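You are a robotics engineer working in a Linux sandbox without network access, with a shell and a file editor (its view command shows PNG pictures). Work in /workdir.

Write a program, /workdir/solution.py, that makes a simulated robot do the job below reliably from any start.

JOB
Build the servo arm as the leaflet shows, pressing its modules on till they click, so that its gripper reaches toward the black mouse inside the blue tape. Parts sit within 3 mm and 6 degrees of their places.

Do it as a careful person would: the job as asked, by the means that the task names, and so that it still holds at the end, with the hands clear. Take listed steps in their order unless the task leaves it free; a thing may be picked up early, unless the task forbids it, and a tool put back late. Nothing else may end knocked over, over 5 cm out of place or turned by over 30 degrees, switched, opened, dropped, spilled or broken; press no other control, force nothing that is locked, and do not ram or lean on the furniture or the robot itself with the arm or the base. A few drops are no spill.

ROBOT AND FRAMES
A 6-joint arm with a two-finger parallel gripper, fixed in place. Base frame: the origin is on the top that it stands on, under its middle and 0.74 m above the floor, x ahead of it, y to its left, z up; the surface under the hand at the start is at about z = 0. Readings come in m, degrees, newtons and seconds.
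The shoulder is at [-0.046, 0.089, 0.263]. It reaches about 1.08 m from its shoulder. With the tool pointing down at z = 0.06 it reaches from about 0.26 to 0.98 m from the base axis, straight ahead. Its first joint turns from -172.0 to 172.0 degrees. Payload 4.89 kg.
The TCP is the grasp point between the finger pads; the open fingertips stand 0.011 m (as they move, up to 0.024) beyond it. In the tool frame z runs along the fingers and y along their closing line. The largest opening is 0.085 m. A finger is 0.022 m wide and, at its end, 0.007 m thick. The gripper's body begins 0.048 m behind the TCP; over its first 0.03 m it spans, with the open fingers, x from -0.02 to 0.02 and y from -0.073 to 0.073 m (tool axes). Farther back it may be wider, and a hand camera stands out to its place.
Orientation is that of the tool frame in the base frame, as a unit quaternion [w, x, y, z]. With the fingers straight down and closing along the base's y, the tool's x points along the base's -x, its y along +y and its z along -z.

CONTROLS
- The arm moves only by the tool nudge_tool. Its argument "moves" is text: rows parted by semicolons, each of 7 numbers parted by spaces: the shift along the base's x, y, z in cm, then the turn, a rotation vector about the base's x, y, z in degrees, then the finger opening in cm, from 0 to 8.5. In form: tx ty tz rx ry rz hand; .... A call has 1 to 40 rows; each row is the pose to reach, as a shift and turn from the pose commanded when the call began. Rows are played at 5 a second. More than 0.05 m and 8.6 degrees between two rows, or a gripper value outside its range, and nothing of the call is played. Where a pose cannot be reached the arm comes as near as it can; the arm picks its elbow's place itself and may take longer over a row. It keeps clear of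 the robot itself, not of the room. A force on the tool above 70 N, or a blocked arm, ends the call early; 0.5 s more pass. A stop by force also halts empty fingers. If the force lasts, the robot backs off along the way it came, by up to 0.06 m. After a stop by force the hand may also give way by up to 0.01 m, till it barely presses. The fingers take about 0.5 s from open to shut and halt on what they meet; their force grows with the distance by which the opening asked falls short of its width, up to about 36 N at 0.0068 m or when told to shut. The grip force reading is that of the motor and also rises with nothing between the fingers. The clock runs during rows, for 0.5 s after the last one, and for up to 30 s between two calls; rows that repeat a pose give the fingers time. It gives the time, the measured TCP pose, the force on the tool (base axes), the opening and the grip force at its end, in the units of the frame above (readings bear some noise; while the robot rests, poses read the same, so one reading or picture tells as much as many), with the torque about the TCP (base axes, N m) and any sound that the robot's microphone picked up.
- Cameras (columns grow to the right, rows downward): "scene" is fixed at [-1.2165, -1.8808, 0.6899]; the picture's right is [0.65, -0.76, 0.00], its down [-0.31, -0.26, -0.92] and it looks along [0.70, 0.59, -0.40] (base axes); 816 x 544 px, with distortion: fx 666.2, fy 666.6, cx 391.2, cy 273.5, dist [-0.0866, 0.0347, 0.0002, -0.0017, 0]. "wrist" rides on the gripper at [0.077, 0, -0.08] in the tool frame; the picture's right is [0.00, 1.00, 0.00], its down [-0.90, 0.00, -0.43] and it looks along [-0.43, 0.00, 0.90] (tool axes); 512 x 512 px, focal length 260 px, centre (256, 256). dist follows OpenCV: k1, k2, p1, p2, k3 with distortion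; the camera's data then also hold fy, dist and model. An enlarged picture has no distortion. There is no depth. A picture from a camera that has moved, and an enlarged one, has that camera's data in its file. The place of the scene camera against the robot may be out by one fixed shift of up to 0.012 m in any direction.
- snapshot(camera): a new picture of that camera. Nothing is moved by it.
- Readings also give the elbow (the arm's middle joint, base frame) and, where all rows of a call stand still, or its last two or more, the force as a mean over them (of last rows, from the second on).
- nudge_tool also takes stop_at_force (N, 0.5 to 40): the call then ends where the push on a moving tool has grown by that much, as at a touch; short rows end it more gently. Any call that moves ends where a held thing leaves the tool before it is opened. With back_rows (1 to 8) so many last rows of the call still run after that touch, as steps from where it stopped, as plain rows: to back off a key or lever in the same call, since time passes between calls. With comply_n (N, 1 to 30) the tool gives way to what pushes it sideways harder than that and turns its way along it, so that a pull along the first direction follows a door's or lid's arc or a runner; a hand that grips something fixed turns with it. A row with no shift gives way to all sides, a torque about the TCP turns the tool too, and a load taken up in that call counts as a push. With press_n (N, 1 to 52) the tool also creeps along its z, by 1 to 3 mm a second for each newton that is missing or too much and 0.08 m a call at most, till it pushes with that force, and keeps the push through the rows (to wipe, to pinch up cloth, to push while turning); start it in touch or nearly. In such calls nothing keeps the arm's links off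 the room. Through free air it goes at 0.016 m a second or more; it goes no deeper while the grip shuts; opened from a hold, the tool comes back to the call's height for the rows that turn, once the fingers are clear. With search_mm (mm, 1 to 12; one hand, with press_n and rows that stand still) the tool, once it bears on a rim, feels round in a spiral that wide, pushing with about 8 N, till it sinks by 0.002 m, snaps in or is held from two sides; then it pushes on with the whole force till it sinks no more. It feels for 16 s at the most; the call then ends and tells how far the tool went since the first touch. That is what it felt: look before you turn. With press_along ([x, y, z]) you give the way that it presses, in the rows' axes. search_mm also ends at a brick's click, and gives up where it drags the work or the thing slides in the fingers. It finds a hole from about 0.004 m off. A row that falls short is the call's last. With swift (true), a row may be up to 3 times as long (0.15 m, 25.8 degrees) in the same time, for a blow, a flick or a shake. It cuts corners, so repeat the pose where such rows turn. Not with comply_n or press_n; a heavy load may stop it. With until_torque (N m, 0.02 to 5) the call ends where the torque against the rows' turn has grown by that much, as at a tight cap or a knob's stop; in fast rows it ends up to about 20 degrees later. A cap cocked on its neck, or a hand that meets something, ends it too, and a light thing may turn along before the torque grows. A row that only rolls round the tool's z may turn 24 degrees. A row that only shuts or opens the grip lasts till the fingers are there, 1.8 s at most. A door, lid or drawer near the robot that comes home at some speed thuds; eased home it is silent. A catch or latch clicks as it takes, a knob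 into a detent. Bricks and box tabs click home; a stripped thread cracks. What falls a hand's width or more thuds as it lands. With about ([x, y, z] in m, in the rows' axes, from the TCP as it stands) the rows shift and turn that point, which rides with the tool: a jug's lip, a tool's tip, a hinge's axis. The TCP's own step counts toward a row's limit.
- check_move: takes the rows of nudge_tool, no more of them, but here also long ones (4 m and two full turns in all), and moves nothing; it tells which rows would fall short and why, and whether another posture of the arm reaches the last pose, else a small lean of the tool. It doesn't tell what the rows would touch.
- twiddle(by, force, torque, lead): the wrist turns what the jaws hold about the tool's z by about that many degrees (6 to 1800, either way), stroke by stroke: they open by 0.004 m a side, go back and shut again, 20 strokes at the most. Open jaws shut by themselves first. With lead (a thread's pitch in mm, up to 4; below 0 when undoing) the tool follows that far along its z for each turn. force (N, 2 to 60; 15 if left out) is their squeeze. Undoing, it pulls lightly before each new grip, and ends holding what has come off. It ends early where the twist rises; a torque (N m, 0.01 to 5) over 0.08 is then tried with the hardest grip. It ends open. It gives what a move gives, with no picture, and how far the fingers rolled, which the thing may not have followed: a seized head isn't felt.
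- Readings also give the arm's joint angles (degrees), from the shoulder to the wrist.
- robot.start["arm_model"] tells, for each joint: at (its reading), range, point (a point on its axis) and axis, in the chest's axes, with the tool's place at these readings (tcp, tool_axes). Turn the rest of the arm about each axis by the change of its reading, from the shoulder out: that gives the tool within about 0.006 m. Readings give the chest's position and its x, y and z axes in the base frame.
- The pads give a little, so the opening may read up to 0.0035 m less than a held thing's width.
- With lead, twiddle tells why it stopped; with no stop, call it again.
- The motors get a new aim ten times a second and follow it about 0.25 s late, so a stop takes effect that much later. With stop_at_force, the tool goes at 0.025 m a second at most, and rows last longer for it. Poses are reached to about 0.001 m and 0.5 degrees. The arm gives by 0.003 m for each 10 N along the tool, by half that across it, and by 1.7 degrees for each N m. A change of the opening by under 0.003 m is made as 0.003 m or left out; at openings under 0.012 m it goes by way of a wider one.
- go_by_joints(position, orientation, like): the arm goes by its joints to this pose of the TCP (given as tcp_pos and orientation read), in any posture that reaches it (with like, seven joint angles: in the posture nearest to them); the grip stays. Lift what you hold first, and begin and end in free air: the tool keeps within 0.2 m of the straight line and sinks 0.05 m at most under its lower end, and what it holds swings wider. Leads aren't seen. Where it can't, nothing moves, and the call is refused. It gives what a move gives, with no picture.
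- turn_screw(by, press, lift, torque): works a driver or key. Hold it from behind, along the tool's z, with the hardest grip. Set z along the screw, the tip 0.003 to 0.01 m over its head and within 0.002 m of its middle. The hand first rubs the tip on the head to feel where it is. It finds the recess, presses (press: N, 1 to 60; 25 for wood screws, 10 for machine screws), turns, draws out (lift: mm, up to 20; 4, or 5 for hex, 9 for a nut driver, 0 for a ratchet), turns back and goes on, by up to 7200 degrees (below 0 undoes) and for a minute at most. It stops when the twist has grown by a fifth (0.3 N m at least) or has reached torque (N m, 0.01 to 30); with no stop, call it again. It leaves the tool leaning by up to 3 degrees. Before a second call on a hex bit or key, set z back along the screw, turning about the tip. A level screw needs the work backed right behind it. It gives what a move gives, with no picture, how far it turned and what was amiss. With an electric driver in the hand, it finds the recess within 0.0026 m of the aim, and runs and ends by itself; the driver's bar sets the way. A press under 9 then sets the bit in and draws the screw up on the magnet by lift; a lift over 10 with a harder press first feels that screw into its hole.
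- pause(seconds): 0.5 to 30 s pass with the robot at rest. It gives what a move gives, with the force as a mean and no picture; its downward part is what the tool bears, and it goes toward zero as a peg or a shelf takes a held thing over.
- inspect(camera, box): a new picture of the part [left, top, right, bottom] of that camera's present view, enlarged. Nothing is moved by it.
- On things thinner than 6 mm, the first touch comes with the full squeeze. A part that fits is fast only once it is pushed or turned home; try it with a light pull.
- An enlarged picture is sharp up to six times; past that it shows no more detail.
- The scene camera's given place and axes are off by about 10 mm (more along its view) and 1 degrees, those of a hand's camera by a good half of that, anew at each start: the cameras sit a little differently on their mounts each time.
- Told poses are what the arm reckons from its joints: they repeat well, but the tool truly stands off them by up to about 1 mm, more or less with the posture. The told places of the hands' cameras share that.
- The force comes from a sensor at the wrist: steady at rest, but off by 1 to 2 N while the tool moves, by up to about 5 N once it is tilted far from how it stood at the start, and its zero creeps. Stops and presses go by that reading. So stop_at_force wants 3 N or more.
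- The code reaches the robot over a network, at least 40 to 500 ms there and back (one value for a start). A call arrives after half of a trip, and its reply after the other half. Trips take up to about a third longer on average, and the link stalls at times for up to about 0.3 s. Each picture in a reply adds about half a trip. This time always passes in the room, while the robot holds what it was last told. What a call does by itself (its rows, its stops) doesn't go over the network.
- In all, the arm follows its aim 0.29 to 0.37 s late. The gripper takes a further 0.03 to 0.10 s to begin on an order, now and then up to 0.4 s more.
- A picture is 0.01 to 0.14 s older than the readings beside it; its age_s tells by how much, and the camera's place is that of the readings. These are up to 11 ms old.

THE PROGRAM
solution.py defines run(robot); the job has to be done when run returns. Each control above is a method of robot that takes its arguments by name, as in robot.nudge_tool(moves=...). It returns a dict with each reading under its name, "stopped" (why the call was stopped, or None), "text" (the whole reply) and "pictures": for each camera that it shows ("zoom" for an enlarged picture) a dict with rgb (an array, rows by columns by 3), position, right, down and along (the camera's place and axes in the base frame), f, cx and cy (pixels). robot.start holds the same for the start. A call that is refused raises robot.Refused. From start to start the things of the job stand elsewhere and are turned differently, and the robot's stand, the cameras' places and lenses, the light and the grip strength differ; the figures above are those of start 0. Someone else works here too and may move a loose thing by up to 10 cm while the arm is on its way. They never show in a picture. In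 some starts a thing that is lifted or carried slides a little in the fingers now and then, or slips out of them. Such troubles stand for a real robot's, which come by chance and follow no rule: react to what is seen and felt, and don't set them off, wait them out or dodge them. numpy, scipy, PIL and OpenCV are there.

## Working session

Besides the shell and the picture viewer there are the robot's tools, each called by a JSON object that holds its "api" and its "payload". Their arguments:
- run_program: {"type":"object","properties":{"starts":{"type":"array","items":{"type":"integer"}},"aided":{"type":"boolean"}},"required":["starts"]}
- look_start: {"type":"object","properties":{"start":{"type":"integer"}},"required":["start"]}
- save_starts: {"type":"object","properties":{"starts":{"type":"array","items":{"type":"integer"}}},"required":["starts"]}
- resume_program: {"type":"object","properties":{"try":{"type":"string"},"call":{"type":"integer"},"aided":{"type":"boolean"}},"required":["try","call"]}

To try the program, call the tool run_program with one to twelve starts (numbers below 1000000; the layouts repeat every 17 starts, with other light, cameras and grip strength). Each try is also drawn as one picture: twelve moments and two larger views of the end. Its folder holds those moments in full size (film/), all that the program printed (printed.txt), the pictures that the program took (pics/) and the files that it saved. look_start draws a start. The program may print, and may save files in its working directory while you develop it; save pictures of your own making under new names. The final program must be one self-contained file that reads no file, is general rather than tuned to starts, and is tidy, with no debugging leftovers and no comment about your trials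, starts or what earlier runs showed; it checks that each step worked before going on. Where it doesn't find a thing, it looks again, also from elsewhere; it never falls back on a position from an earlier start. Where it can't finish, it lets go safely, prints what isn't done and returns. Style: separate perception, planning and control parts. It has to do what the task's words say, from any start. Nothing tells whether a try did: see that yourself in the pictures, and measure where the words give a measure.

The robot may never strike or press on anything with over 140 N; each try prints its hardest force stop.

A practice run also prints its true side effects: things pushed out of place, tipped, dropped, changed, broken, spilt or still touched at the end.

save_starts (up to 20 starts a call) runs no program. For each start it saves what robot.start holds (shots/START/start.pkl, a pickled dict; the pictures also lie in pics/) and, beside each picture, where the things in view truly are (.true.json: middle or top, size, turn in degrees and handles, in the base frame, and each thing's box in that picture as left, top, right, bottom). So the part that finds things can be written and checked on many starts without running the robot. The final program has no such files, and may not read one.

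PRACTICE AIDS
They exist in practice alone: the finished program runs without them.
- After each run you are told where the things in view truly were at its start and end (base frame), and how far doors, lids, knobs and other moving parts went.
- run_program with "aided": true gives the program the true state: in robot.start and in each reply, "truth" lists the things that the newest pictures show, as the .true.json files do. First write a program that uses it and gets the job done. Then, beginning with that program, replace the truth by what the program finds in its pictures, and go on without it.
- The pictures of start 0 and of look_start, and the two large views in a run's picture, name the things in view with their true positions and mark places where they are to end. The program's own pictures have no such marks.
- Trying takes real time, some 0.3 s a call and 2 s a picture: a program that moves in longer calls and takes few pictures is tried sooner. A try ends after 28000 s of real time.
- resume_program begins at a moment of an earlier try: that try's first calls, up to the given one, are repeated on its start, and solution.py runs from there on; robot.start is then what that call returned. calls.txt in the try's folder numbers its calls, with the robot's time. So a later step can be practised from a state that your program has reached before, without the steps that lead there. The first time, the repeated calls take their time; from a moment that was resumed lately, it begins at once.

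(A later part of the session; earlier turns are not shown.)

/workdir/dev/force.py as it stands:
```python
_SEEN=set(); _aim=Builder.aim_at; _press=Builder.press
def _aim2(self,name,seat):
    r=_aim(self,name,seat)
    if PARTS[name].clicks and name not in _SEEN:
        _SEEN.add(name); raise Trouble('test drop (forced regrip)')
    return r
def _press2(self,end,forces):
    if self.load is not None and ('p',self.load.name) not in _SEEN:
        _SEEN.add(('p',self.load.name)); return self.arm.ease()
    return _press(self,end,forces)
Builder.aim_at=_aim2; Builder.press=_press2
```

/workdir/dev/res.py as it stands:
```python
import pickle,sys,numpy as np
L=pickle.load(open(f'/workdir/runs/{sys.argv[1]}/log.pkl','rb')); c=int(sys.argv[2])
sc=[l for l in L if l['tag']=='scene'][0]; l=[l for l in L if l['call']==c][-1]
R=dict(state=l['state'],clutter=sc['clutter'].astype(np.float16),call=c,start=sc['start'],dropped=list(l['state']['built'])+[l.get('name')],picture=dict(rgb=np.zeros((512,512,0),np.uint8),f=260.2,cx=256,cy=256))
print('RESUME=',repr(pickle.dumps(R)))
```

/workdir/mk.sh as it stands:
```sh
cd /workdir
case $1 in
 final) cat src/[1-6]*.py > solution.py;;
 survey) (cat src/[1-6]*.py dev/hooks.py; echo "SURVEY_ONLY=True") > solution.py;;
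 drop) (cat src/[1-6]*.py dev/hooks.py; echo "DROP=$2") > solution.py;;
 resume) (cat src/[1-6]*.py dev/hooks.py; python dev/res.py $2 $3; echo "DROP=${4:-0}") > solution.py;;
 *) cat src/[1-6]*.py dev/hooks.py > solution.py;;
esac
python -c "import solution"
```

```bash
cd /workdir && cat src/60_job.py
```

```text
class Scout:
    """Moves the hand about, and keeps the scene up to date from what its camera sees."""

    AHEAD = (120, 0, 392, 272)      # the part of the picture that looks along the fingers

    def __init__(self, robot):
        self.arm = Arm(robot)
        self.kinematics = Kinematics(robot.start)
        self.scene = Scene(table=LEAFLET.high[2])
        self.load = None

    def space(self, without=None):
        return Space(self.kinematics, self.scene, without)

    def go(self, tool, opening=None, then=()):
        """Travels to a pose, if there is a free way to it and the arm can go on to the poses after it."""
        arm = self.arm
        if not self.kinematics.reaches(arm.aim):
            arm.move(self.kinematics.eased(arm.aim, arm.roll), speed=0.5)
        cruise = 0 if self.load else self.scene.table + 175
        ways = routes(self.space(), arm.aim, tool, max(opening or 0, arm.width), self.load, cruise)
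        for way in itertools.islice(ways, 3):
            if arm.can_follow(way + list(then)):
                arm.follow(way, opening)
                return True
        return False

    def face(self, spot, distance, yaw=0, lean=(0, 0), unhidden=False):
        """Brings the camera over a spot, with the hand empty and open; tells whether it could."""
        tools = viewpoints(self.space(), self.arm.lens, spot, distance, yaw, lean, unhidden)
        return any(self.go(tool, FULL_OPENING) for tool in itertools.islice(tools, 6))

    def look_round(self, spot, distance, radius, leans, unhidden=False):
        """Enlarged views of the table round a spot, one for each wished lean."""
        ring = np.add(spot, [radius * heading(angle) for angle in range(0, 360, 30)])
        yaw = -100 if apply(inverse(self.scene.board), spot)[1] > 0 else 100
        return [self.arm.view(ring, 1.1) for lean in leans if self.face(spot, distance, yaw, lean, unhidden)]

    def find_board(self):
        """Finds the board, and with it the camera's true place on the hand."""
        arm, kinematics = self.arm, self.kinematics
        start = kinematics.coordinates(arm.aim)
        arm.move(kinematics.tool_at([start[0], max(start[1], 465), max(start[2], 380), *start[3:]]), FULL_OPENING)
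        for bearing in (0, 35, -35, 70, -70):
            if not self.go(kinematics.tool_at([bearing, 465, 420, 0, 0, bearing])):
                continue
            view = arm.view()
            arm.lens.table = table_colour([view])
            board = find_board(view, kinematics.shoulder * (1, 1, 0) + 600 * heading(bearing))
            if board is None:
                continue
            wishes = ((0, (0, 0)), (0, (20, 0)), (70, (0, 20)), (130, (10, 0)), (-70, (-10, -20)), (-150, (0, 0)))
            views = [arm.view(apply(board, BOARD.points))
                     for yaw, lean in wishes if self.face(board[:3, 3], 440, yaw, lean)]
            if len(views) >= 4:
                rough = guess_mount(arm.lens, views, [fit_board(board, view).place for view in views])
                found = calibrate(arm.lens, views, rough)
                if np.nanmedian(found.support) > 0.6:
                    self.scene.board = pose(found.place[:3, 3], yaw=yaw_of(found.place))
                    return
            arm.lens.mount = TOLD_MOUNT.copy()
        raise Trouble('the base board was not found')

    def sweep(self, columns, rows, distance):
        """A wide and an enlarged view from over each of some points in the board's frame."""
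        views = []
        for number, x in enumerate(columns):
            for y in rows[::1 if number % 2 else -1]:
                spot = apply(self.scene.board, (x, y, 0))
                if self.kinematics.serves(spot) and self.face(spot, distance, -100 if y > 0 else 100):
                    views += [self.arm.view(), self.arm.view(window=self.AHEAD)]
        return views

    def survey(self):
        """Finds the parts and all else that stands round the board."""
        scene = self.scene
        kinds = {name: (part.shape, part.period) for name, part in PARTS.items()} | {'stand': (STAND, 180)}
        views = self.sweep((-400, -200, 0, 200, 400), (-200, 0, 200), 470)
        self.arm.lens.table = table_colour(views[1::2])
        leaflets = [(LEAFLET, place) for place in find_leaflets(views, scene.board)]
        found = {}
        for rows in ((), (-100, 100), (-290, 0, 230)):
            views += self.sweep((-500, -300, -100, 100, 300, 440), rows, 430)
            relief = Relief(Grid.about(scene.board, (660, 440), 4.0), views)
            known = [(BOARD, scene.board)] + leaflets + [(kinds[name][0], place) for name, place in found.items()]
            spots = [spot for spot in relief.spots(known) if self.kinematics.serves(spot)]
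            found |= recognise({name: kind for name, kind in kinds.items() if name not in found}, spots, views, known)
            if found.keys() >= PARTS.keys():
                break
        scene.table = scene.board[2, 3]
        scene.loose = {name: found[name] for name in PARTS if name in found}
        scene.fixtures = leaflets + [(STAND, place) for name, place in found.items() if name not in PARTS]
        scene.clutter = relief.clutter(scene.things())
        scene.enclose()

    def find_again(self, name):
        """Looks for a part that is not where it was thought to be, first close by and then all over the table."""
        part, scene = PARTS[name], self.scene
        regions = [(apply(scene.board, (x, 0, 0)), 330, 480) for x in (-280, 280)]
        if name in scene.loose:
            spot = np.r_[foot(part.shape, scene.loose[name])[:2], scene.table]
            regions = [(spot, 150, 340), (spot, 300, 480)] + regions
        for middle, reach, distance in regions:
            views = self.look_round(middle, distance, reach + 20, ((20, 0), (0, 20), (0, -20)))
            others = scene.around(middle, 1.5 * reach, name)
            for merit, place in seek(part, views, scene.floors(middle, reach), others) if views else ():
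                if not self.kinematics.serves(foot(part.shape, place)):
                    continue
                if merit < 0.8 or foot(part.shape, place)[2] > scene.table + 5 or part.shape.words:
                    merit, place = self.look_closely(name, place)
                if merit > LEAST_MERIT + 0.05:
                    return scene.note(name, place)
        raise Trouble(f'the {name} was not found')

    def look_closely(self, name, guess):
        """Looks from several sides at what may be a part: (merit, pose)."""
        part, scene = PARTS[name], self.scene
        spot = apply(guess, part.shape.middle)
        views = self.look_round(spot, 270, part.shape.radius + 35, ((0, 0), (30, 0), (-10, 30), (-10, -30)), True)
        if len(views) < 2:
            return 0.0, guess
        return study(part, guess, views, scene.levels(spot), scene.around(spot, 150, name))

    def find_board_again(self):
        scene = self.scene
        views = self.look_round(scene.board[:3, 3], 520, 260, ((20, 0), (0, 20), (0, -20)))
        found = refit_board(scene.assembly(), scene.board, views) if views else None
        if found is None or not np.nanmedian(found.support) > 0.5:
            raise Trouble('the base board was not found')
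        scene.board = found.place

    def check(self, name, least=LEAST_MERIT):
        """Looks at a loose part from where the hand is; tells whether it is about where it should be."""
        part, place = PARTS[name], self.scene.loose[name]
        view = self.arm.view(apply(place, part.shape.corners), 1.7)
        merit, seen = examine(part, place, [view], self.scene.around(place[:3, 3], 120, name))
        if merit > least:
            self.scene.loose[name] = seen
        return merit > least


class Builder(Scout):
    """Takes the parts and builds them in."""

    def __init__(self, robot):
        super().__init__(robot)
        self.taken_at = None        # the tool's pose when it shut on the load
        self.in_hand = None         # how the load looked when its hold was last known
        self.unsure = set()         # the things that have to be looked for
        self.shaken = False         # whether something fell since the parts that lie free on the board were checked

    def holding(self):
        return self.load is not None and self.arm.width > 0.5 * self.load.width and self.arm.opening == 0

    def locate(self):
        """Looks for all things whose place is not sure."""
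        if 'board' in self.unsure:
            self.find_board_again()
            self.unsure.discard('board')
        for name in [name for name in PARTS if name in self.unsure]:
            self.find_again(name)
            self.unsure.discard(name)

    def take(self, name, planner):
        """Picks a part up as a planner says, and gives what it planned for it; None if there is no plan."""
        scene, confirmed = self.scene, False
        for _ in range(8):
            plan, expected = planner(), scene.loose[name]
            if plan is None:
                return None
            pick, goal = plan
            if not self.go(pick.hover, pick.opening, [pick.tool]):
                scene.barred.append(pick.tool)
            elif self.check(name) or confirmed:
                if is_near(expected, scene.loose[name], 3, 4):
                    self.grip(pick, scene.loose[name] @ inverse(expected) @ pick.tool)
                    return goal
            else:
                self.find_again(name)
                confirmed = coincide(PARTS[name].shape, expected, scene.loose[name], 4)
        raise Trouble(f'the {name} could not be approached')

    def grip(self, pick, tool):
        """Goes down on a part, shuts the fingers, and lifts it."""
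        arm, load = self.arm, replace(pick.load)
        place = tool @ load.hold
        arm.move(tool @ pose((0, 0, -35)))
        self.unsure.add(load.name)
        if arm.feel(tool, 7):
            self.scene.barred.append(tool)
            raise Trouble(f'the fingers met something at the {load.name}')
        arm.fingers(0, 4)
        if not (-load.width / 2 if pick.rough else -4.5) < arm.width - load.width < 2.5:
            arm.fingers(pick.opening)
            self.scene.barred.append(tool)
            raise Trouble(f'the fingers did not close on the {load.name}')
        load.hold = load.hold.copy()
        load.hold[[0, 2], 3] = (inverse(arm.tool) @ place)[[0, 2], 3]
        self.in_hand = fit_hold(load.shape, load.hold, arm.view(apply(place, load.shape.corners), 1.4),
                                self.scene.around(place[:3, 3], 80, load.name))
        self.load, self.taken_at = load, tool
        del self.scene.loose[load.name]
        self.unsure.discard(load.name)
        arm.move(shifted(arm.aim, (0, 0, 2 if pick.rough else 26)))

    def bring(self, place, height):
        """Carries the load to some height over a pose, and gives a view of it there."""
        arm, load = self.arm, self.load
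        end = place @ inverse(load.hold)
        if not self.go(shifted(end, (0, 0, height)), then=[end]):
            self.scene.barred.append(end)
            raise Trouble(f'there is no way to carry the {load.name}')
        if not self.holding():
            raise Trouble(f'the {load.name} slipped out')
        view = arm.view(np.r_[apply(arm.tool @ load.hold, load.shape.corners), apply(place, load.shape.corners)], 1.4)
        slide = slide_in_hand(load.shape, self.in_hand, view, self.scene.around(place[:3, 3], 150))
        if slide is None:
            raise Trouble(f'the {load.name} has moved far in the fingers')
        load.hold, self.in_hand.place = slide @ load.hold, slide @ self.in_hand.place
        return view

    def let_go(self):
        """Opens the fingers, draws the hand back, and gives the pose in which the load was left."""
        arm, load = self.arm, self.load
        arm.ease()
        place = arm.tool @ load.hold
        arm.fingers(min(load.width + 9, FULL_OPENING))
        self.load, self.scene.loose[load.name] = None, place
        arm.move(arm.aim @ pose((0, 0, -HOVER)))
        return place

    def put_down(self, place, final):
        """Lets the load go on the table in one pose, from which it is to come to rest in another."""
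        name = self.load.name
        self.bring(place, 26)
        self.arm.feel(shifted(place @ inverse(self.load.hold), (0, 0, -4)), 4, 2.0)
        self.let_go()
        self.scene.loose[name] = final
        if not (is_near(place, final, 1, 1) and self.check(name, 0.7)):
            self.unsure.add(name)

    def aim_at(self, name, seat):
        """Brings the load over its seat: (the seat as it is found, the tool's pose that puts the load home)."""
        scene, load, part = self.scene, self.load, PARTS[name]
        for height in sorted({0, part.mate[2]}, reverse=True):
            view = self.bring(scene.board @ scene.true_seat(name, seat), height + part.travel + 35)
        if part.clicks and angle_between(-load.hold[:3, 2], np.array(Z)) > MOST_TILT:
            raise Trouble(f'the {name} has tilted in the fingers')
        held = view.tool @ load.hold
        if part.round_piece and part.round_piece[0] == Z and not part.keyed_unseen:
            load.hold = spun(load.hold, part.mate, fit_spin(load.shape, held, view, []))
        if part.parent:
            under, place = PARTS[part.parent], scene.board @ scene.built[part.parent]
            others = [thing for thing in scene.around(place[:3, 3], 150) if thing[0] is not under.shape]
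            twist = fit_spin(under.shape, place, view, others + [(load.shape, held)])
            if abs(twist) > PLAY:
                scene.built[part.parent] = spun(scene.built[part.parent], under.mate, twist)
        seat = scene.true_seat(name, seat)
        found = fit_mate(scene.assembly(), scene.board, apply(seat, part.mate), view, [(load.shape, held)])
        if found.support[0] < 0.4 or difference(found.place, scene.board)[0] > 2.5:
            self.unsure.add('board')
            raise Trouble('the board is not where it was')
        return seat, (found.place if found.support[0] > 0.6 else scene.board) @ seat @ inverse(load.hold)

    def insert(self, part, end):
        """Lowers the load till it has slid on to its seat; tells whether it has."""
        arm = self.arm

        def sunk():
            return arm.tool[2, 3] - end[2, 3] < max(part.travel - 4, 4)

        if not is_near(arm.aim, shifted(end, (0, 0, arm.aim[2, 3] - end[2, 3])), 1, 1):
            arm.move(shifted(end, (0, 0, part.travel + 35)), speed=0.5)
        if arm.feel(shifted(end, (0, 0, part.travel + 6)), 6):
            return False
        unloaded = arm.force
        arm.feel(shifted(end, (0, 0, -2 if part.clicks else -4)), 5, 1.5)
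        if part.keyed_unseen and not sunk():
            self.feel_for_key(apply(self.load.hold, part.mate), sunk, unloaded)
        if not sunk():
            arm.play([arm.aim] * 5, press_n=10)
        if not (sunk() or part.keyed_unseen):
            arm.play([arm.aim] * 5, press_n=10, search_mm=3)
        return sunk() or arm.clicked()

    def feel_for_key(self, mouth, sunk, unloaded):
        """Turns the load under a light push till its socket drops on to the peg, which a dip on the way points to.

        It turns about the socket's mouth, a point in the tool's frame.
        """
        arm = self.arm
        step, push, lowest_yet = np.copysign(7, arm.roll), 7, np.inf

        def spin(angle):
            slack, pivot = 0.1 * (arm.force - unloaded) * (1, 1, 0), apply(arm.aim, mouth)
            arm.play([pose(pivot + slack * share, yaw=angle * share) @ shifted(arm.aim, -pivot)
                      for share in (0.2, 0.4, 0.6, 0.8, 1, 1, 1)], press_n=push)

        for _ in range(22):
            spin(step)
            if arm.torque[2] * np.sign(step) < -0.15:
                spin(-2 * np.sign(step))
            if sunk():
                return
            if arm.tool[2, 3] > lowest_yet + 0.4:
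                step, push, lowest_yet = np.copysign(4, -step), 10, np.inf
            lowest_yet = min(lowest_yet, arm.tool[2, 3])

    def press(self, end, forces):
        """Presses harder and harder till there is a click, or the tool has sunk too far."""
        arm = self.arm
        for force in forces:
            if not arm.clicked() and arm.tool[2, 3] > end[2, 3] - 3.5:
                arm.play([arm.aim] * 5, press_n=force)
        arm.ease()

    def push_home(self, name, place):
        """Presses on top of a part with the shut fingertips, if it is seen to stand on its seat."""
        arm = self.arm
        if not (self.check(name) and is_near(place, self.scene.loose[name], 5, 5)):
            return
        end = plan_push(self.space(name), name, place)
        if end is not None and self.go(shifted(end, (0, 0, 30)), 0, [end]):
            arm.feel(shifted(end, (0, 0, -2)), 5, 1.5)
            self.press(end, (15, 22, 28, 34))
            arm.move(shifted(end, (0, 0, HOVER)), FULL_OPENING)

    def seat(self, name, planned):
        """Puts the load in its place, presses it home and checks it."""
        arm, scene, part = self.arm, self.scene, PARTS[name]
        for _ in range(3):
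            seat, end = self.aim_at(name, planned)
            arm.sounds.clear()
            if self.insert(part, end):
                break
            arm.ease()
            arm.move(shifted(arm.aim, (0, 0, part.travel + 25)), speed=0.5)
        else:
            raise Trouble(f'the {name} does not go on')
        if part.clicks:
            self.press(end, (12, 18, 22, 26))
        self.let_go()
        place = scene.loose[name] = scene.board @ seat
        if part.clicks and not arm.clicked():
            self.push_home(name, place)
        if not (part.clicks and arm.clicked()):
            if not self.check(name):
                self.unsure |= {name, 'board'}
            if part.clicks or name in self.unsure or not is_near(place, scene.loose[name], 2.2, 4):
                raise Trouble(f'the {name} is not home')
        del scene.loose[name]
        scene.built[name] = seat

    def remedy(self, name):
        """Moves a part to where it is easier to take; tells whether that could be done."""
        goal = self.take(name, lambda: plan_remedy(self.kinematics, self.scene, name))
        if goal is not None:
            self.put_down(*goal)
            self.locate()
        return goal is not None

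    def drag(self, name):
        """Drags a part that cannot be lifted; tells whether that could be done."""
        shift = self.take(name, lambda: plan_drag(self.space(name), name, self.scene.loose[name]))
        if shift is not None:
            self.arm.feel(shifted(self.arm.aim, shift), 12)
            self.let_go()
            self.unsure.add(name)
            self.locate()
        return shift is not None

    def clear_away(self, name):
        """Moves a part from where it lies; first a neighbour, if that keeps the hand from it."""
        scene = self.scene
        if self.remedy(name):
            return
        other = blocker(self.kinematics, scene, name)
        if other in scene.built:
            scene.loose[other] = scene.board @ scene.built.pop(other)
        if not (other and self.remedy(other) and self.remedy(name)) and not self.drag(name):
            scene.barred.clear()
            self.unsure.add(name)
            raise Trouble(f'the hand finds no room at the {name}')

    def look_ahead(self, name):
        """Before a tall part goes on, moves the later parts that it would put out of reach."""
        if PARTS[name].seat[2] + PARTS[name].shape.high[2] > 130:
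            for later in [other for other in self.scene.loose if other != name]:
                space = Space(self.kinematics, self.scene.before(later), later)
                if not easy_to_seat(space, later, self.scene.loose[later]) and \
                        easy_to_seat(self.space(later), later, self.scene.loose[later]) or \
                        plan_seating(space, later, self.scene.loose[later]) is None:
                    self.remedy(later)

    def review(self):
        """Looks whether the parts that do not click are still in their places; those that are not count as loose."""
        scene = self.scene
        for name in scene.lying_free():
            part, place = PARTS[name], scene.board @ scene.built[name]
            views = self.look_round(place[:3, 3], 300, part.shape.radius + 30, ((0, 0), (20, 20)), True)
            seat = scene.built.pop(name)
            merit, seen = examine(part, place, views, scene.around(place[:3, 3], 150))
            if not views or merit > LEAST_MERIT and is_near(place, seen, 2.4, 4.5):
                scene.built[name] = seat
            else:
                scene.loose[name] = seen if merit > LEAST_MERIT else place
                self.find_again(name)
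                if is_near(place, scene.loose[name], 2.4, 4.5):
                    scene.built[name] = seat
                    del scene.loose[name]
        self.shaken = False

    def recover(self):
        """Gets the hand empty and clear after some trouble."""
        arm, scene, load = self.arm, self.scene, self.load
        arm.play([arm.aim] * 2)
        if self.holding():
            arm.ease()
            arm.move(shifted(arm.aim, (0, 0, 20)), speed=0.5)
            return self.set_aside()
        if load is not None:
            place = arm.tool @ load.hold
            scene.loose[load.name] = shifted(place, (0, 0, scene.table - foot(load.shape, place)[2]))
            scene.barred.append(self.taken_at)
            self.unsure.add(load.name)
            self.load, self.shaken = None, True
        back = arm.aim @ pose((0, 0, -40))
        if self.kinematics.reaches(back):
            arm.move(back, speed=0.5)

    def set_aside(self):
        """Lays the load down on a free spot by touch alone: upright if it nearly is, else as it is turned now."""
        arm, load, space = self.arm, self.load, self.space()
        place = arm.tool @ load.hold
        if place[2, 2] > 0.9:
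            place = pose(place[:3, 3], yaw=yaw_of(place))
        under = foot(load.shape, place)
        for spot in free_spots(space, load.shape, under):
            end = shifted(place, spot - under) @ inverse(load.hold)
            roomy = space.room(shifted(end, (0, 0, 8)), load.width + 12, load) > 6
            if roomy and self.go(shifted(end, (0, 0, 35)), then=[end]):
                arm.feel(shifted(end, (0, 0, -10)), 4, 2.0)
                self.let_go()
                self.unsure.add(load.name)
                return
        raise Trouble(f'there is no room to lay the {load.name} down')

    def advance(self, name):
        """Builds a part in, or does the next thing that this needs."""
        scene = self.scene
        if name not in scene.loose:
            self.find_again(name)
        for other in scene.in_the_way(name):
            self.clear_away(other)
        if self.next_part() == name:
            self.look_ahead(name)
            seat = self.take(name, lambda: plan_seating(self.space(name), name, scene.loose[name]))
            if seat is None:
                self.clear_away(name)
            else:
                self.seat(name, seat)

    def next_part(self):
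        return next((name for name in PARTS if name not in self.scene.built), None)

    def build(self):
        """Builds all parts in, in their order, and tries again after trouble."""
        tries, troubled = collections.Counter(), False
        while tries[self.next_part()] < MOST_TRIES:
            tries[self.next_part()] += 1
            try:
                if troubled:
                    self.recover()
                    troubled = False
                self.locate()
                if self.shaken or self.next_part() is None:
                    self.review()
                if self.next_part() is None:
                    return
                self.advance(self.next_part())
            except SETBACKS as trouble:
                print(f'Trying again: {trouble}.')
                troubled = True

    def withdraw(self):
        """Ends with the hand empty and well above everything."""
        for _ in range(3):
            try:
                if self.load is not None:
                    self.recover()
                if self.scene.board is not None:
                    self.face(self.scene.board[:3, 3], 520)
                return
            except SETBACKS as trouble:
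                print(f'While withdrawing: {trouble}.')


def run(robot):
    builder = Builder(robot)
    try:
        builder.find_board()
        builder.survey()
        builder.build()
    except Exception as trouble:
        print(f'Stopped: {trouble}.')
    builder.withdraw()
    left = [name for name in PARTS if name not in builder.scene.built]
    print('Not built in: ' + ', '.join(left) if left else 'The servo arm is built.')
```

```bash
cd /workdir && cat src/20_kit.py src/50_control.py
```

```text
# ======================================================================================
# The kit, the things round it and the robot's hand
# ======================================================================================

@dataclass(frozen=True)
class Pinch:
    """A place where a part is held to be pressed home, in the part's own frame."""
    closing: tuple          # the line along which the fingers close
    point: tuple            # midway between the two faces that they meet
    width: float
    depth: float            # how far the fingertips reach past the point


@dataclass(frozen=True)
class Part:
    """A loose part. Its frame lies in its underside, with the axes of the board when built in."""
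    shape: Shape
    seat: tuple             # where its frame goes, in the board's frame
    mate: tuple             # the middle of its socket or plug, in its own frame; it is pressed over this
    travel: float           # how far it slides on from the first touch till it is home
    period: float           # the least turn after which it looks and fits the same
    pinches: tuple
    parent: str = ''        # the part that it goes on, if not the board
    clicks: bool = True
    round_piece: tuple = ()         # axis and diameter of a piece that can be held from all round
    keyed_unseen: bool = False      # its socket has corners that do not show from above


X, Y, Z = (1, 0, 0), (0, 1, 0), (0, 0, 1)
DECK = 13.7                 # the board's top over the table
FOOT = DECK + 2.3           # the floor of the tray and of the base servo's pocket
COLUMN = (75.0, 35.0)       # the axis of the arm on the board


def socket(x, y, wide):
    """The mouth of a square socket in a part's underside."""
    return box('socket', (x - wide / 2, x + wide / 2), (y - wide / 2, y + wide / 2), (-0.04, 0))


def joint_servo(body, label):
    return Shape(box('black', 30, 32, (0, 12.5)), box(body, (-9, 29.8), 33.6, (12.5, 32.3), 0.6),
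                 box(label, (12.3, 28.2), 26, (32.3, 32.4)), box('metal', 22, 41.5, (35, 38)),
                 box('metal', 16, (18.3, 20.7), (14, 35)), box('metal', 16, (-20.7, -18.3), (14, 35)),
                 peg(0, 0, 12, 18, 38, 10))


def gripper_jaw(side):
    bend = [(x, side * (y + t), z) for x in (-8, 8) for t in (0, 2.5) for y, z in ((14, 66), (25, 36))]
    return (box('metal', 16, sorted((14 * side, 16.5 * side)), (66, 96)), Solid('metal', bend),
            box('metal', 16, sorted((25 * side, 27.5 * side)), (16, 36)),
            box('tan', 17.5, sorted((23.5 * side, 28.5 * side)), (0, 16)))


def mouse_shape():
    stations = [(-46, 6, 8), (-44, 13, 11), (-39, 19.5, 16), (-31, 23.3, 21.5), (-21, 24.7, 26.5),
                (-6, 24.3, 30.7), (7, 25.3, 32), (19, 26, 31), (30, 23.8, 27.3), (38, 19, 21.5),
                (44, 11.5, 13), (46, 5, 8)]
    angles = np.radians([0, 25, 50, 72])
    rings = [[(x, side * half * np.cos(a), z) for side in (-1, 1) for a, z in
              [(0, 0)] + [(a, high * (0.4 + 0.61 * np.sin(a))) for a in angles]]
             for x, half, high in stations]
    return Shape(Solid('gloss', np.concatenate(rings[:6])), Solid('gloss', np.concatenate(rings[5:])),
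                 cylinder('wheel', (-28, 20.5), 7, 6, axis=1, sides=12))


PARTS = {
    'battery': Part(
        Shape(box('blue', 49.5, 33.5, (0, 25.5), 1.2),
              words=(('Pagorin', (-16.2, 16.2), (-0.7, 7.6)), ('6 V', (-6.5, 6.6), (-8.7, -2.3)))),
        (-5, -48, FOOT), (0, 0, 0), 10, 180, (Pinch(Y, (0, 0, 19), 34, 6), Pinch(X, (0, 0, 19), 50, 6)), clicks=False),
    'mouse': Part(
        mouse_shape(), (-85, 35, DECK), (0, 0, 0), 0, 360, (Pinch(Y, (4, 0, 12), 51, 8),), clicks=False),
    'stop button': Part(
        Shape(cylinder('yellow', (0, 0), 14.9, (0, 14.5)), cylinder('black', (0, 0), 8, (14.5, 19), sides=12),
              round_solid('red', (0, 0), [(13, 19), (13, 23.2), (9, 25.2), (3, 26.3)])),
        (-85, -48, DECK + 3), (0, 0, 0), 10, 15, (Pinch(X, (0, 0, 9), 30, 6),), round_piece=(Z, 30), keyed_unseen=True),
    'controller': Part(
        Shape(box('black', 60, 46, (0, 12)), box('green', 59.4, 45.4, (12, 13)),
              box('blue', (15, 27), (2, 19), (13, 23)), box('black', (-8, 4), 12, (13, 14.7)),
              cylinder('black', (20, -12), 4, (13, 23), sides=12), box('metal', (-30, -21), (-16, -8), (13, 17)),
              *[box('black', (x - 3.7, x + 3.7), (13, 20.5), (13, 16.5)) for x in (-22, -12, -2, 8)]),
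        (78, -48, DECK + 3), (-2, 0, 0), 10, 360, (Pinch(Y, (0, 0, 8), 46, 5.5), Pinch(X, (0, 0, 8), 60, 5.5))),
    'base servo': Part(
        Shape(box('black', 39.6, 19.6, (0, 36), 0.6), box('black', (-26.6, -19.8), 18, (24.5, 27)),
              box('black', (19.8, 26.6), 18, (24.5, 27)), cylinder('black', (10, 0), 7.5, (36, 38), sides=16),
              peg(10, 0, 8, 8, 38, 9.5), box('red', (-16, -2), 14.6, (36, 36.1)),
              box('red', 26, (-9.9, -9.8), (27.5, 35))),
        (COLUMN[0] - 10, COLUMN[1], FOOT), (-9, 0, 0), 21.5, 360,
        (Pinch(Y, (0, 0, 31), 20, 4.5), Pinch(X, (0, 0, 32), 40, 3))),
    'turntable': Part(
        Shape(cylinder('black', (0, 0), 28, (0, 13)), peg(0, 0, 12, 18, 13, 10)),
        (*COLUMN, FOOT + 38), (0, 0, 0), 9.5, 180,
        tuple(Pinch(tuple(heading(angle)), (0, 0, 7), 56, 5) for angle in range(0, 180, 15)),
        'base servo', round_piece=(Z, 56)),
    'shoulder servo': Part(
        joint_servo('black', 'red'), (*COLUMN, FOOT + 51), (0, 0, 0), 10, 360, (Pinch(Y, (0, 0, 31), 41.5, 5),),
        'turntable'),
    'upper arm link': Part(
        Shape(box('black', 26, 32, (0, 13)), box('black', 24, (13, 16), (13, 60)),
              box('black', 24, (-16, -13), (13, 60)), box('black', 26, 32, (60, 68)), peg(0, 0, 12, 18, 68, 10),
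              cylinder('metal', (0, 37), 2.5, 26, axis=1, sides=12)),
        (*COLUMN, FOOT + 89), (0, 0, 0), 10, 180, (Pinch(Y, (0, 0, 52), 32, 9), Pinch(X, (0, 0, 62), 26, 10)),
        'shoulder servo'),
    'elbow servo': Part(
        joint_servo('blue', 'black'), (*COLUMN, FOOT + 157), (0, 0, 0), 10, 360, (Pinch(Y, (0, 0, 31), 41.5, 5),),
        'upper arm link'),
    'forearm': Part(
        Shape(box('black', (-83, -59.2), 27.8, (0, 15)), peg(-71, 0, 12, 18, 15, 10),
              cylinder('metal', (0, 7.5), 6, (-59.2, 25.2), axis=0, sides=16),
              box('black', (25.2, 83), 27.8, (0, 15)), peg(69, 0, 12, 12, 15, 10)),
        (COLUMN[0] - 39, COLUMN[1], FOOT + 195), (39, 0, 0), 10, 360, (Pinch(Y, (39, 0, 8), 28, 5.5),),
        'elbow servo', round_piece=(X, 12)),
    'counterweight': Part(
        Shape(box('shaded steel', 28, 28, (0, 15.6)), box('steel', 28, 28, (15.6, 15.7)), socket(0, 0, 14.3),
              words=(('90', (-7.9, 0.8), (-2, 3.5)), ('g', (3.8, 7.9), (-3.7, 2.3)))),
        (COLUMN[0] + 30, COLUMN[1], FOOT + 210), (0, 0, 0), 10, 90, (Pinch(Y, (0, 0, 9), 28, 6.5),), 'forearm'),
    'wrist servo': Part(
        Shape(box('black', (13, 37), 27.8, (43, 56)), box('black', (-11, 13), 27.8, (48, 56)),
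              peg(3, 0, 8, 8, 56, 9.5), box('black', 19.8, 33.8, (4.5, 47), 0.6),
              box('metal', (-37, 9), 23.6, (0, 4)), peg(-25, 0, 12, 18, 4, 10)),
        (-60, COLUMN[1], FOOT + 167), (25, 0, 43), 10, 360, (Pinch(Y, (25, 0, 50), 28, 5),), 'forearm'),
    'gripper': Part(
        Shape(box('black', 22, 28, (85, 98)), box('blue', 12.3, 23, (98, 119), 0.6), *gripper_jaw(1), *gripper_jaw(-1)),
        (-85, COLUMN[1], FOOT + 86), (0, 0, 85), 10, 180, (Pinch(Y, (0, 0, 111), 23, 7.5),), 'wrist servo'),
    'camera': Part(
        Shape(box('white', (-6, 12), 24, (0, 25.7)), cylinder('black', (0, 17.3), 6.7, (-12, -6), axis=0, sides=16),
              socket(3, 0, 10.3)),
        (-60.8, COLUMN[1], FOOT + 223), (3, 0, 0), 9.5, 360, (Pinch(Y, (3, 0, 14), 24, 8),), 'wrist servo'),
}

BOARD = Shape(
    box('wood', 280, 170, (DECK - 12, DECK), 0.5), cylinder('black', COLUMN, 42, (DECK, DECK + 23.3)),
    *[box('tape', x, y, (DECK, DECK + 0.1)) for x, y in (((-138, -32), (-4, 4)), ((-138, -32), (66, 74)),
                                                         ((-138, -130), (4, 66)), ((-40, -32), (4, 66)))],
    box('black', (-98.9, -71.1), (-61.9, -34.1), (DECK, DECK + 2.5)), peg(-85, -48, 12.2, 12.2, DECK + 2.5, 10.3),
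    box('black', (64.1, 91.9), (-61.9, -34.1), (DECK, DECK + 2.5)), peg(78, -48, 12.2, 18.2, DECK + 2.5, 10.3),
    box('black', (-33.5, 23.5), (-68.5, -27.5), (DECK, DECK + 11.8)))

STAND = Shape(box('wood', 60, 40, (0, 8.5)), box('wood', 18, 24.5, (8.5, 87)),
              cylinder('wood', (0, 0), 5, (87, 93), sides=12))

LEAFLET = Shape(Solid('paper', [(x, y, z) for x in (-210, 210) for y, z in ((-96, 0), (96, 0), (45, 265))]))

DOWNWARD = np.diag([-1.0, 1.0, -1.0])
TOLD_MOUNT = pose((77, 0, -80), turn((0, -25.5, 0)) @ turn((0, 0, 90)))
FULL_OPENING = 85.0


def tip_reach(opening):
    """How far the fingertips stand beyond the TCP."""
    return float(np.interp(opening, [0, 12, 25, 40, 55, 70, 85.3], [24.0, 24.5, 24.0, 22.5, 19.9, 16.4, 10.9]))


def hand_boxes(opening):
    """The hand as boxes (low corner, high corner) in the tool's frame; the two pads come first."""
    half, tip = opening / 2, tip_reach(opening)
    finger = [(11, half, half + 7.5, tip - 38, tip), (8, half + 7.5, half + 14, tip - 45, tip - 5),
              (20, half + 1, half + 32, tip - 60, tip - 38)]
    boxes = [((-x, min(s * y0, s * y1), z0), (x, max(s * y0, s * y1), z1))
             for x, y0, y1, z0, z1 in finger for s in (-1, 1)]
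    links = max(68, half + 32)
    body, camera = ((-57, -40, -160), (40, 40, -70)), ((35, -22, -135), (108, 22, -68))
    return np.array(boxes + [((-20, -links, -95), (20, links, tip - 60)), body, camera], float)


# ======================================================================================
# Control
# ======================================================================================

GIVE = 0.37                 # mm by which the arm yields to each newton along the tool
MOST_TRIES = 12             # for each part
MOST_TILT = 5.0             # of a part in the fingers that is to be pressed home


class Trouble(Exception):
    """A step did not go as planned."""


SETBACKS = (Trouble, ValueError, LookupError, cv2.error)    # also what a fit raises on a picture that shows too little


class Arm:
    """Moves the tool and takes pictures."""

    def __init__(self, robot):
        self.robot = robot
        self.lens = Lens()
        self.opening = FULL_OPENING         # as last asked for
        self.camera_offsets = []
        self.sounds = []
        self.note(robot.start)
        self.aim = self.tool

    def note(self, reply):
        w, x, y, z = reply['orientation']
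        self.tool = pose(np.array(reply['tcp_pos']) * 1000, Rotation.from_quat([x, y, z, w]).as_matrix())
        self.width = reply['width'] * 1000
        self.roll = reply['joint angles'][-1]
        self.force = np.array(reply['ft_force'])
        self.torque = np.array(reply['ft_torque'])
        return reply

    def call(self, control, **arguments):
        """Uses one of the robot's controls and listens for sounds."""
        try:
            reply = control(**arguments)
        except self.robot.Refused as refusal:
            raise Trouble(f'the robot refused: {refusal}') from refusal
        for line in reply.get('text', '').splitlines():
            if line.startswith('heard'):
                self.sounds += re.findall('[a-z]+', line)[1:]
        return reply

    def clicked(self):
        return 'snap' in self.sounds or 'click' in self.sounds

    def rows(self, tools):
        """Poses as the text of rows."""
        rows, spin = [], np.zeros(3)
        for tool in tools:
            short = turn_of(tool[:3, :3] @ self.aim[:3, :3].T)
            spin = min((short, short - 360 * unit(short)), key=lambda way: np.linalg.norm(way - spin))
            rows.append(np.r_[(tool[:3, 3] - self.aim[:3, 3]) / 10, spin, self.opening / 10])
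        return '; '.join(' '.join(f'{value:.3f}' for value in row) for row in rows)

    def can_follow(self, tools):
        """Asks the robot whether it could go through the poses."""
        some = tools[::-1][::len(tools) // 40 + 1][::-1]
        return 'fall short' not in self.call(self.robot.check_move, moves=self.rows(some))['text']

    def play(self, tools, opening=None, **options):
        """Plays poses as rows, in one call."""
        self.opening = self.opening if opening is None else float(np.clip(opening, 0, FULL_OPENING))
        reply = self.note(self.call(self.robot.nudge_tool, moves=self.rows(tools), **options))
        if 'press_n' in options:
            self.aim = self.tool @ pose((0, 0, -GIVE * self.force @ self.tool[:3, 2]))
        elif reply['stopped'] or difference(tools[-1], self.tool)[0] > 2:
            self.aim = shifted(self.tool, -GIVE * self.force * (np.linalg.norm(self.force) > 4))
        else:
            self.aim = blend(tools[-1], self.tool, 0.5)
        if 'left the tool' in (reply['stopped'] or ''):
            raise Trouble('the part slipped out of the fingers')
        return reply

    def follow(self, tools, opening=None, speed=1.0):
        """Goes through the poses, starting and ending gently."""
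        rows = pace([self.aim] + list(tools), speed)
        rows += [rows[-1]] * 2
        for first in range(0, len(rows), 40):
            reply = self.play(rows[first:first + 40], opening)
            if reply['stopped']:
                raise Trouble(f"the arm stopped on its way: {reply['stopped']}")
        if difference(rows[-1], self.tool)[0] > 2:
            self.play(straight(self.aim, rows[-1])[:38] + [rows[-1]] * 2)
        if difference(rows[-1], self.tool)[0] > 5:
            raise Trouble('the arm fell short of its aim')

    def move(self, tool, opening=None, speed=1.0):
        self.follow(straight(self.aim, tool), opening, speed)

    def feel(self, tool, force, spacing=5.0):
        """Goes straight to a pose unless the tool meets something; tells whether it did."""
        rows = straight(self.aim, tool, spacing)
        return bool(self.play(rows[:39] + [rows[:39][-1]], stop_at_force=force)['stopped'])

    def ease(self):
        """Takes the push off the tool."""
        for _ in range(3):
            if -self.force @ self.tool[:3, 2] < 3:
                break
            self.play([self.tool] * 3)

    def fingers(self, opening, rows=3):
        return self.play([self.aim] * rows, opening)

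    def view(self, points=None, pad=1.25, window=None):
        """A picture; enlarged on the given points or window, if any."""
        if points is not None:
            whole = self.robot.start['pictures']['wrist']
            pixels = View(whole, self.tool, self.width, self.lens).pixels(points)
            side = whole['rgb'].shape[0]
            low, high = np.clip(pixels.min(0), 0, side), np.clip(pixels.max(0), 0, side)
            size = int(np.clip((high - low).max() * pad, side / 5, side - 2))
            left, top = np.clip((low + high - size) / 2, 0, side - size)
            window = (left, top, left + size, top + size)
        if window is None:
            picture = self.call(self.robot.snapshot, camera='wrist')['pictures']['wrist']
        else:
            picture = self.call(self.robot.inspect, camera='wrist', box=[int(v) for v in window])['pictures']['zoom']
        axes = Rotation.from_matrix(np.c_[picture['right'], picture['down'], picture['along']]).as_matrix()
        told = pose(np.array(picture['position']) * 1000, axes) @ inverse(TOLD_MOUNT)
        self.camera_offsets.append(told[:3, 3] - self.tool[:3, 3])
        told = shifted(told, -np.mean(self.camera_offsets, axis=0))
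        return View(picture, blend(self.tool, told, 0.5), self.width, self.lens)


def blend(first, second, share):
    step = turn_of(second[:3, :3] @ first[:3, :3].T)
    return pose(first[:3, 3] + share * (second - first)[:3, 3], turn(step * share) @ first[:3, :3])


def pace(tools, speed):
    """Rows along a path, within the limits of a row and slower at both ends."""
    efforts = [max(shift / 44, spin / 8) / speed for shift, spin in map(difference, tools, tools[1:])]
    marks = np.r_[0, np.cumsum(efforts)] + np.arange(len(tools)) * 1e-9
    count = int(np.ceil(marks[-1] + 1.2))
    steps = np.minimum(np.minimum(np.arange(1, count + 1), np.arange(count, 0, -1)) * 0.4, 1)
    while steps.sum() < marks[-1]:
        steps = np.insert(steps, len(steps) // 2, 1.0)
    places = np.interp(np.cumsum(steps) / steps.sum() * marks[-1], marks, np.arange(len(tools)))
    return [blend(tools[min(int(at), len(tools) - 2)], tools[min(int(at), len(tools) - 2) + 1],
                  at - min(int(at), len(tools) - 2)) for at in places]
```

```bash
cd /workdir && sh mk.sh && cat dev/force.py >> solution.py && python -c "import solution" && cat dev/hooks.py
```

```text
import pickle as _pickle, sys as _sys, traceback as _tb, time as _time, random as _random
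np.set_printoptions(suppress=True,precision=2,linewidth=200)
_NAMES={'arm battery':'battery','black mouse':'mouse','servo controller':'controller','red stop button':'stop button','blue elbow servo':'elbow servo','forearm tube':'forearm','small gripper':'gripper','white camera':'camera'}
_LOG=[]; _TR={}; _S={'calls':0,'b':None,'t':0,'stop':None}; _TXT=[]; _DROPPED=set()
def _state(b):
    s=b.scene
    return dict(table=s.table,board=s.board,wall=s.wall,ground=s.ground,loose=dict(s.loose),built=dict(s.built),fix=[('L' if a is LEAFLET else 'S',p) for a,p in s.fixtures],mount=b.arm.lens.mount,colour=b.arm.lens.table,barred=list(s.barred),unsure=set(b.unsure),
                load=None if b.load is None else (b.load.name,b.load.width,b.load.hold),in_hand=None if getattr(b,'in_hand',None) is None else (b.in_hand.place.copy(),b.in_hand.support))
def _say(*a): _TXT.append(' '.join([f"[{_S['calls']} {_S['t']:.0f}s]"]+[str(x) for x in a]))
_print=print
def print(*a):
    _say('PRINT',*a)
    if not str(a[0]).startswith('Trying'): _print(*a)
_view=Arm.view
def _v(self,*a,**k):
    v=_view(self,*a,**k); f=_sys._getframe(1)
    _LOG.append(dict(tag=f.f_code.co_name,up=f.f_back.f_code.co_name,name=f.f_locals.get('name') or getattr(f.f_locals.get('load'),'name',None) or f.f_back.f_locals.get('name'),jpg=cv2.imencode('.jpg',v.rgb,[1,97,cv2.IMWRITE_JPEG_SAMPLING_FACTOR,cv2.IMWRITE_JPEG_SAMPLING_FACTOR_444])[1],f=v.focal,c=v.centre+0.5,tool=v.tool,w=v.opening,call=_S['calls'],state=_state(_S['b']),truth=dict(_TR),fresh=_S.get('fresh')))
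    return v
Arm.view=_v
def _wrapf(name,fmt):
    f=globals()[name]
    def g(*a,**k):
        t=_time.process_time(); r=f(*a,**k); m=fmt(a,r)
        if m: _say('  ',name,m,'(%.1fs)'%(_time.process_time()-t))
        return r
    globals()[name]=g
def _pn(part): return [n for n,p in PARTS.items() if p is part or p.shape is part][0]
def _d(a,b): return f'{(b-a)[:3,3]} {turn_of(b[:3,:3]@a[:3,:3].T)}'
def _tilt(p): return np.degrees(np.arccos(np.clip(p[2,2],-1,1)))
def _at(n,p): return f'{apply(p,PARTS[n].shape.middle).round(0)} tilt {_tilt(p):.0f} up {p[2,:3]}'
def _true(n): return f"TRUE {(np.array(_TR[n]['centre'])*1000).round(0)} tilt {_TR[n].get('tilt')}"+('' if n in _S.get('fresh',[]) else ' (stale)') if n in _TR else ''
_wrapf('examine',lambda a,r:f'{_pn(a[0])} {r[0]:.2f} {_d(a[1],r[1])}')
_wrapf('seek',lambda a,r:f'{_pn(a[0])} '+'; '.join(f'{m:.2f} {_at(_pn(a[0]),p)}' for m,p in r)+' '+_true(_pn(a[0])))
_wrapf('study',lambda a,r:f'{_pn(a[0])} {r[0]:.2f} {_at(_pn(a[0]),r[1])} {len(a[2])} views '+_true(_pn(a[0])))
_wrapf('slide_in_hand',lambda a,r:'None' if r is None else '' if np.allclose(r,np.eye(4)) else f'{apply(r,apply(a[1].place,a[0].middle))-apply(a[1].place,a[0].middle)} {turn_of(r)}')
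_wrapf('refit_board',lambda a,r:f'{r.support} {_d(a[1],r.place)}')
_wrapf('fit_mate',lambda a,r:f'{r.support} {_d(a[1],r.place)}')
_wrapf('fit_spin',lambda a,r:f'{_pn(a[0])} {r:.1f}' if abs(r)>0.9 or r==0 else '')
_wrapf('plan_drag',lambda a,r:f'{a[1]} '+('None' if r is None else f'w {r[0].load.width:.0f} lean {180-_tilt(r[0].tool):.0f} {r[1]}'))
_wrapf('blocker',lambda a,r:f'{a[2]} {r}')
_wrapf('calibrate',lambda a,r:f'{r.support} {r.place[:3,3]} {turn_of(r.place)} mount {a[0].mount[:3,3]}')
_wrapf('recognise',lambda a,r:f'{len(a[1])} spots, missing {[n for n in a[0] if n not in r]}')
_wrapf('plan_remedy',lambda a,r:f'{a[2]} '+('None' if r is None else f'w {r[0].load.width:.0f} lean {180-_tilt(r[0].tool):.0f}/{180-_tilt(r[1][0]@inverse(r[0].load.hold)):.0f} tip {angle_between(r[1][0][2,:3],r[1][1][2,:3]):.0f} room {r[0].room:.1f} from {_at(a[2],a[1].loose[a[2]])} to {_at(a[2],r[1][1])}'))
def _wrapm(cls,name):
    f=getattr(cls,name)
    def g(self,*a,**k):
        _say(name,*[x for x in a if isinstance(x,str)])
        if name=='advance': _LOG.append(dict(tag='advance',name=a[0],state=_state(self),call=_S['calls'],truth=dict(_TR)))
        return f(self,*a,**k)
    setattr(cls,name,g)
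for _n in ('advance','find_again','recover','set_aside','push_home','put_down','withdraw','review'): _wrapm(Builder,_n)
_sv=Builder.survey
def _survey(self):
    _sv(self); _LOG.append(dict(tag='scene',state=_state(self),clutter=self.scene.clutter,truth=dict(_TR),call=_S['calls'],start={k:v for k,v in self.arm.robot.start.items() if k!='pictures'})); _say('surveyed',len(self.scene.clutter))
    if globals().get('SURVEY_ONLY'): raise SystemExit
Builder.survey=_survey
_init=Builder.__init__
def _i(self,robot): _S['b']=self; _init(self,robot)
Builder.__init__=_i
_play=Arm.play
def _p(self,tools,opening=None,**k):
    b=_S['b']; f=_sys._getframe(1)
    if globals().get('DROP') and b.load and b.load.name not in _DROPPED and f.f_code.co_name=='follow' and f.f_back.f_code.co_name=='go':
        _DROPPED.add(b.load.name)
        if _RND.random()<DROP:
            i=_RND.randrange(1,len(tools)); tools=tools[:i+2]
            self.opening=0; rows=self.rows(tools).split('; '); w=min(8.5,b.load.width/10+1.5)
            rows=[r if j<i-1 else r.rsplit(' ',1)[0]+f' {w:.2f}' for j,r in enumerate(rows+[rows[-1]]*2)][-40:]
            self.note(self.robot.nudge_tool(moves='; '.join(rows))); self.aim=self.tool; self.opening=w*10
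            _say('DROP',b.load.name,'at',self.tool[:3,3]); raise Trouble('test drop')
    try: r=_play(self,tools,opening,**k)
    except Trouble: _say('SLIP',b.load and b.load.name,self.tool[:3,3]); raise
    if opening==0 and f.f_code.co_name=='fingers' and 'load' in f.f_back.f_locals and abs(self.width-f.f_back.f_locals['load'].width)>1.5: _say('      width',round(self.width,1),round(f.f_back.f_locals['load'].width,1))
    while f and 'end' not in f.f_locals: f=f.f_back
    extra=[l for l in r['text'].split('\n') if not any(l.startswith(x) for x in ('mean f','time_s','tcp_pos','orient','ft_','width','grip_f','joint','elbow','chest'))]
    if not k and not r['stopped'] and difference(tools[-1],self.tool)[0]>3 and len(tools)<40: _say('      SHORT',_d(tools[-1],self.tool),'F',self.force)
    if extra or 'press_n' in k or (k and f): _say('     ',k,'h %.1f'%(self.tool[2,3]-f.f_locals['end'][2,3]) if f else '',(self.tool-f.f_locals['end'])[:2,3] if f else self.tool[:3,3],'F',self.force,'Tz',self.torque[2],'w %.1f'%self.width,[e.split(';')[0].replace('the force on the tool changed by as much as was asked','touch')[:150] for e in extra])
    return r
Arm.play=_p
_run=run
def run(robot):
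    global _RND; _RND=_random.Random(str(robot.start['tcp_pos'])+str(sum(p['rgb'].sum() for k,p in robot.start.get('pictures',{}).items() if k=='wrist')))
    def wrap_(name):
        f=getattr(robot,name)
        def g(**k):
            r=f(**k); _S['calls']+=1; _S['t']=r.get('time_s',_S['t'])
            if name in ('snapshot','inspect'):
                _S['fresh']=[]
                for o in r.get('truth',[]) or []:
                    n=_NAMES.get(o['name'],o['name']); b=_S['b']; _S['fresh'].append(n)
                    if n in _TR and (n in PARTS or 'board' in n or 'stand' in n) and _S.get('last')!=n and np.linalg.norm(np.subtract(o['centre'],_TR[n]['centre']))>0.0025 and not (b.load and b.load.name==n): _say('   TRUTH moved',n,_TR[n]['centre'],'->',o['centre'],o['yaw'],o.get('tilt'))
                    _TR[n]=o
                if _S['b'].load: _S['last']=_S['b'].load.name
            return r
        setattr(robot,name,g)
    for n in ('nudge_tool','snapshot','inspect','check_move','pause'): wrap_(n)
    try:
        if globals().get('RESUME'):
            R=_pickle.loads(RESUME); robot.start.setdefault('pictures',{}); robot.start['pictures']['wrist']=robot.snapshot(camera='wrist')['pictures']['wrist'] if 0 else R['picture']
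            b=Builder(robot); st=R['state']; b.arm.lens.mount=st['mount']; b.arm.lens.table=st['colour']; _S['calls']=R['call']; _DROPPED.update(R['dropped']); b.kinematics=Kinematics(R['start'])
            b.scene=Scene(st['table'],st['board'],st['wall'],st['ground'],dict(st['loose']),dict(st['built']),[(LEAFLET if k=='L' else STAND,p) for k,p in st['fix']],R['clutter']); b.unsure=set(st['unsure']); b.arm.opening=b.arm.width
            _LOG.append(dict(tag='scene',state=_state(b),clutter=b.scene.clutter,truth={},call=R['call'],start=R['start']))
            b.build(); b.withdraw(); print('left',[n for n in PARTS if n not in b.scene.built])
        else: _run(robot)
    except SystemExit: pass
    except Exception: print(_tb.format_exc())
    finally:
        _say('end cpu',round(_time.process_time())); _pickle.dump(_LOG,open('log.pkl','wb')); open('log.txt','w').write('\n'.join(_TXT)+'\n')
        _print('drops',sum('DROP' in t for t in _TXT),'slips',sum('SLIP' in t for t in _TXT),'other retries',sum('Trying' in t and 'test drop' not in t and 'slipped' not in t for t in _TXT))
```

{"api": "run_program", "payload": {"starts": [40], "aided": true}}

```text
start 40: the program ran to its end; ended at 1486 s after 897 calls; force stops 0; side effects: none; picture: runs/037_start40/film.png
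truly, at the start (base frame, m): arm battery middle [0.381, -0.338, 0.013], turned -105.0 degrees; black mouse middle [0.543, -0.425, 0.016], turned -167.0 degrees; servo controller middle [0.312, -0.11, 0.012], turned 140.0 degrees; red stop button middle [0.647, -0.057, 0.013], turned -117.0 degrees; base servo middle [0.866, -0.428, 0.024], turned -135.0 degrees; turntable middle [0.867, -0.536, 0.012], turned -59.0 degrees; shoulder servo middle [0.862, -0.641, 0.024], turned -26.0 degrees; upper arm link middle [0.647, -0.579, 0.039], turned -76.0 degrees; blue elbow servo middle [0.978, -0.333, 0.024], turned -172.0 degrees; forearm tube middle [0.734, -0.147, 0.013], turned -53.0 degrees; counterweight middle [0.664, -0.468, 0.008], turned -176.0 degrees; wrist servo middle [0.541, 0.038, 0.033], turned -76.0 degrees; small gripper middle [0.556, -0.095, 0.06], turned -41.0 degrees; white camera middle [0.473, -0.161, 0.013], turned -171.0 degrees
truly, at the end (base frame, m): arm battery middle [0.617, -0.303, 0.029], turned -45.0 degrees; black mouse middle [0.62, -0.188, 0.03], turned -45.0 degrees; servo controller middle [0.675, -0.361, 0.029], turned -45.0 degrees; red stop button middle [0.56, -0.246, 0.03], turned -137.0 degrees; base servo middle [0.725, -0.294, 0.04], turned -45.0 degrees; turntable middle [0.732, -0.301, 0.066], turned -45.0 degrees; shoulder servo middle [0.737, -0.306, 0.091], turned -45.0 degrees; upper arm link middle [0.732, -0.3, 0.144], turned -45.0 degrees; blue elbow servo middle [0.737, -0.306, 0.197], turned -45.0 degrees; forearm tube middle [0.704, -0.273, 0.223], turned -45.0 degrees; counterweight middle [0.753, -0.321, 0.234], turned -45.0 degrees; wrist servo middle [0.636, -0.205, 0.215], turned -45.0 degrees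; small gripper middle [0.619, -0.187, 0.162], turned -45.0 degrees; white camera middle [0.636, -0.204, 0.251], turned -45.0 degrees; arm base board middle [0.654, -0.272, 0.019], turned -45.0 degrees
The servo arm is built.
drops 0 slips 0 other retries 0
```

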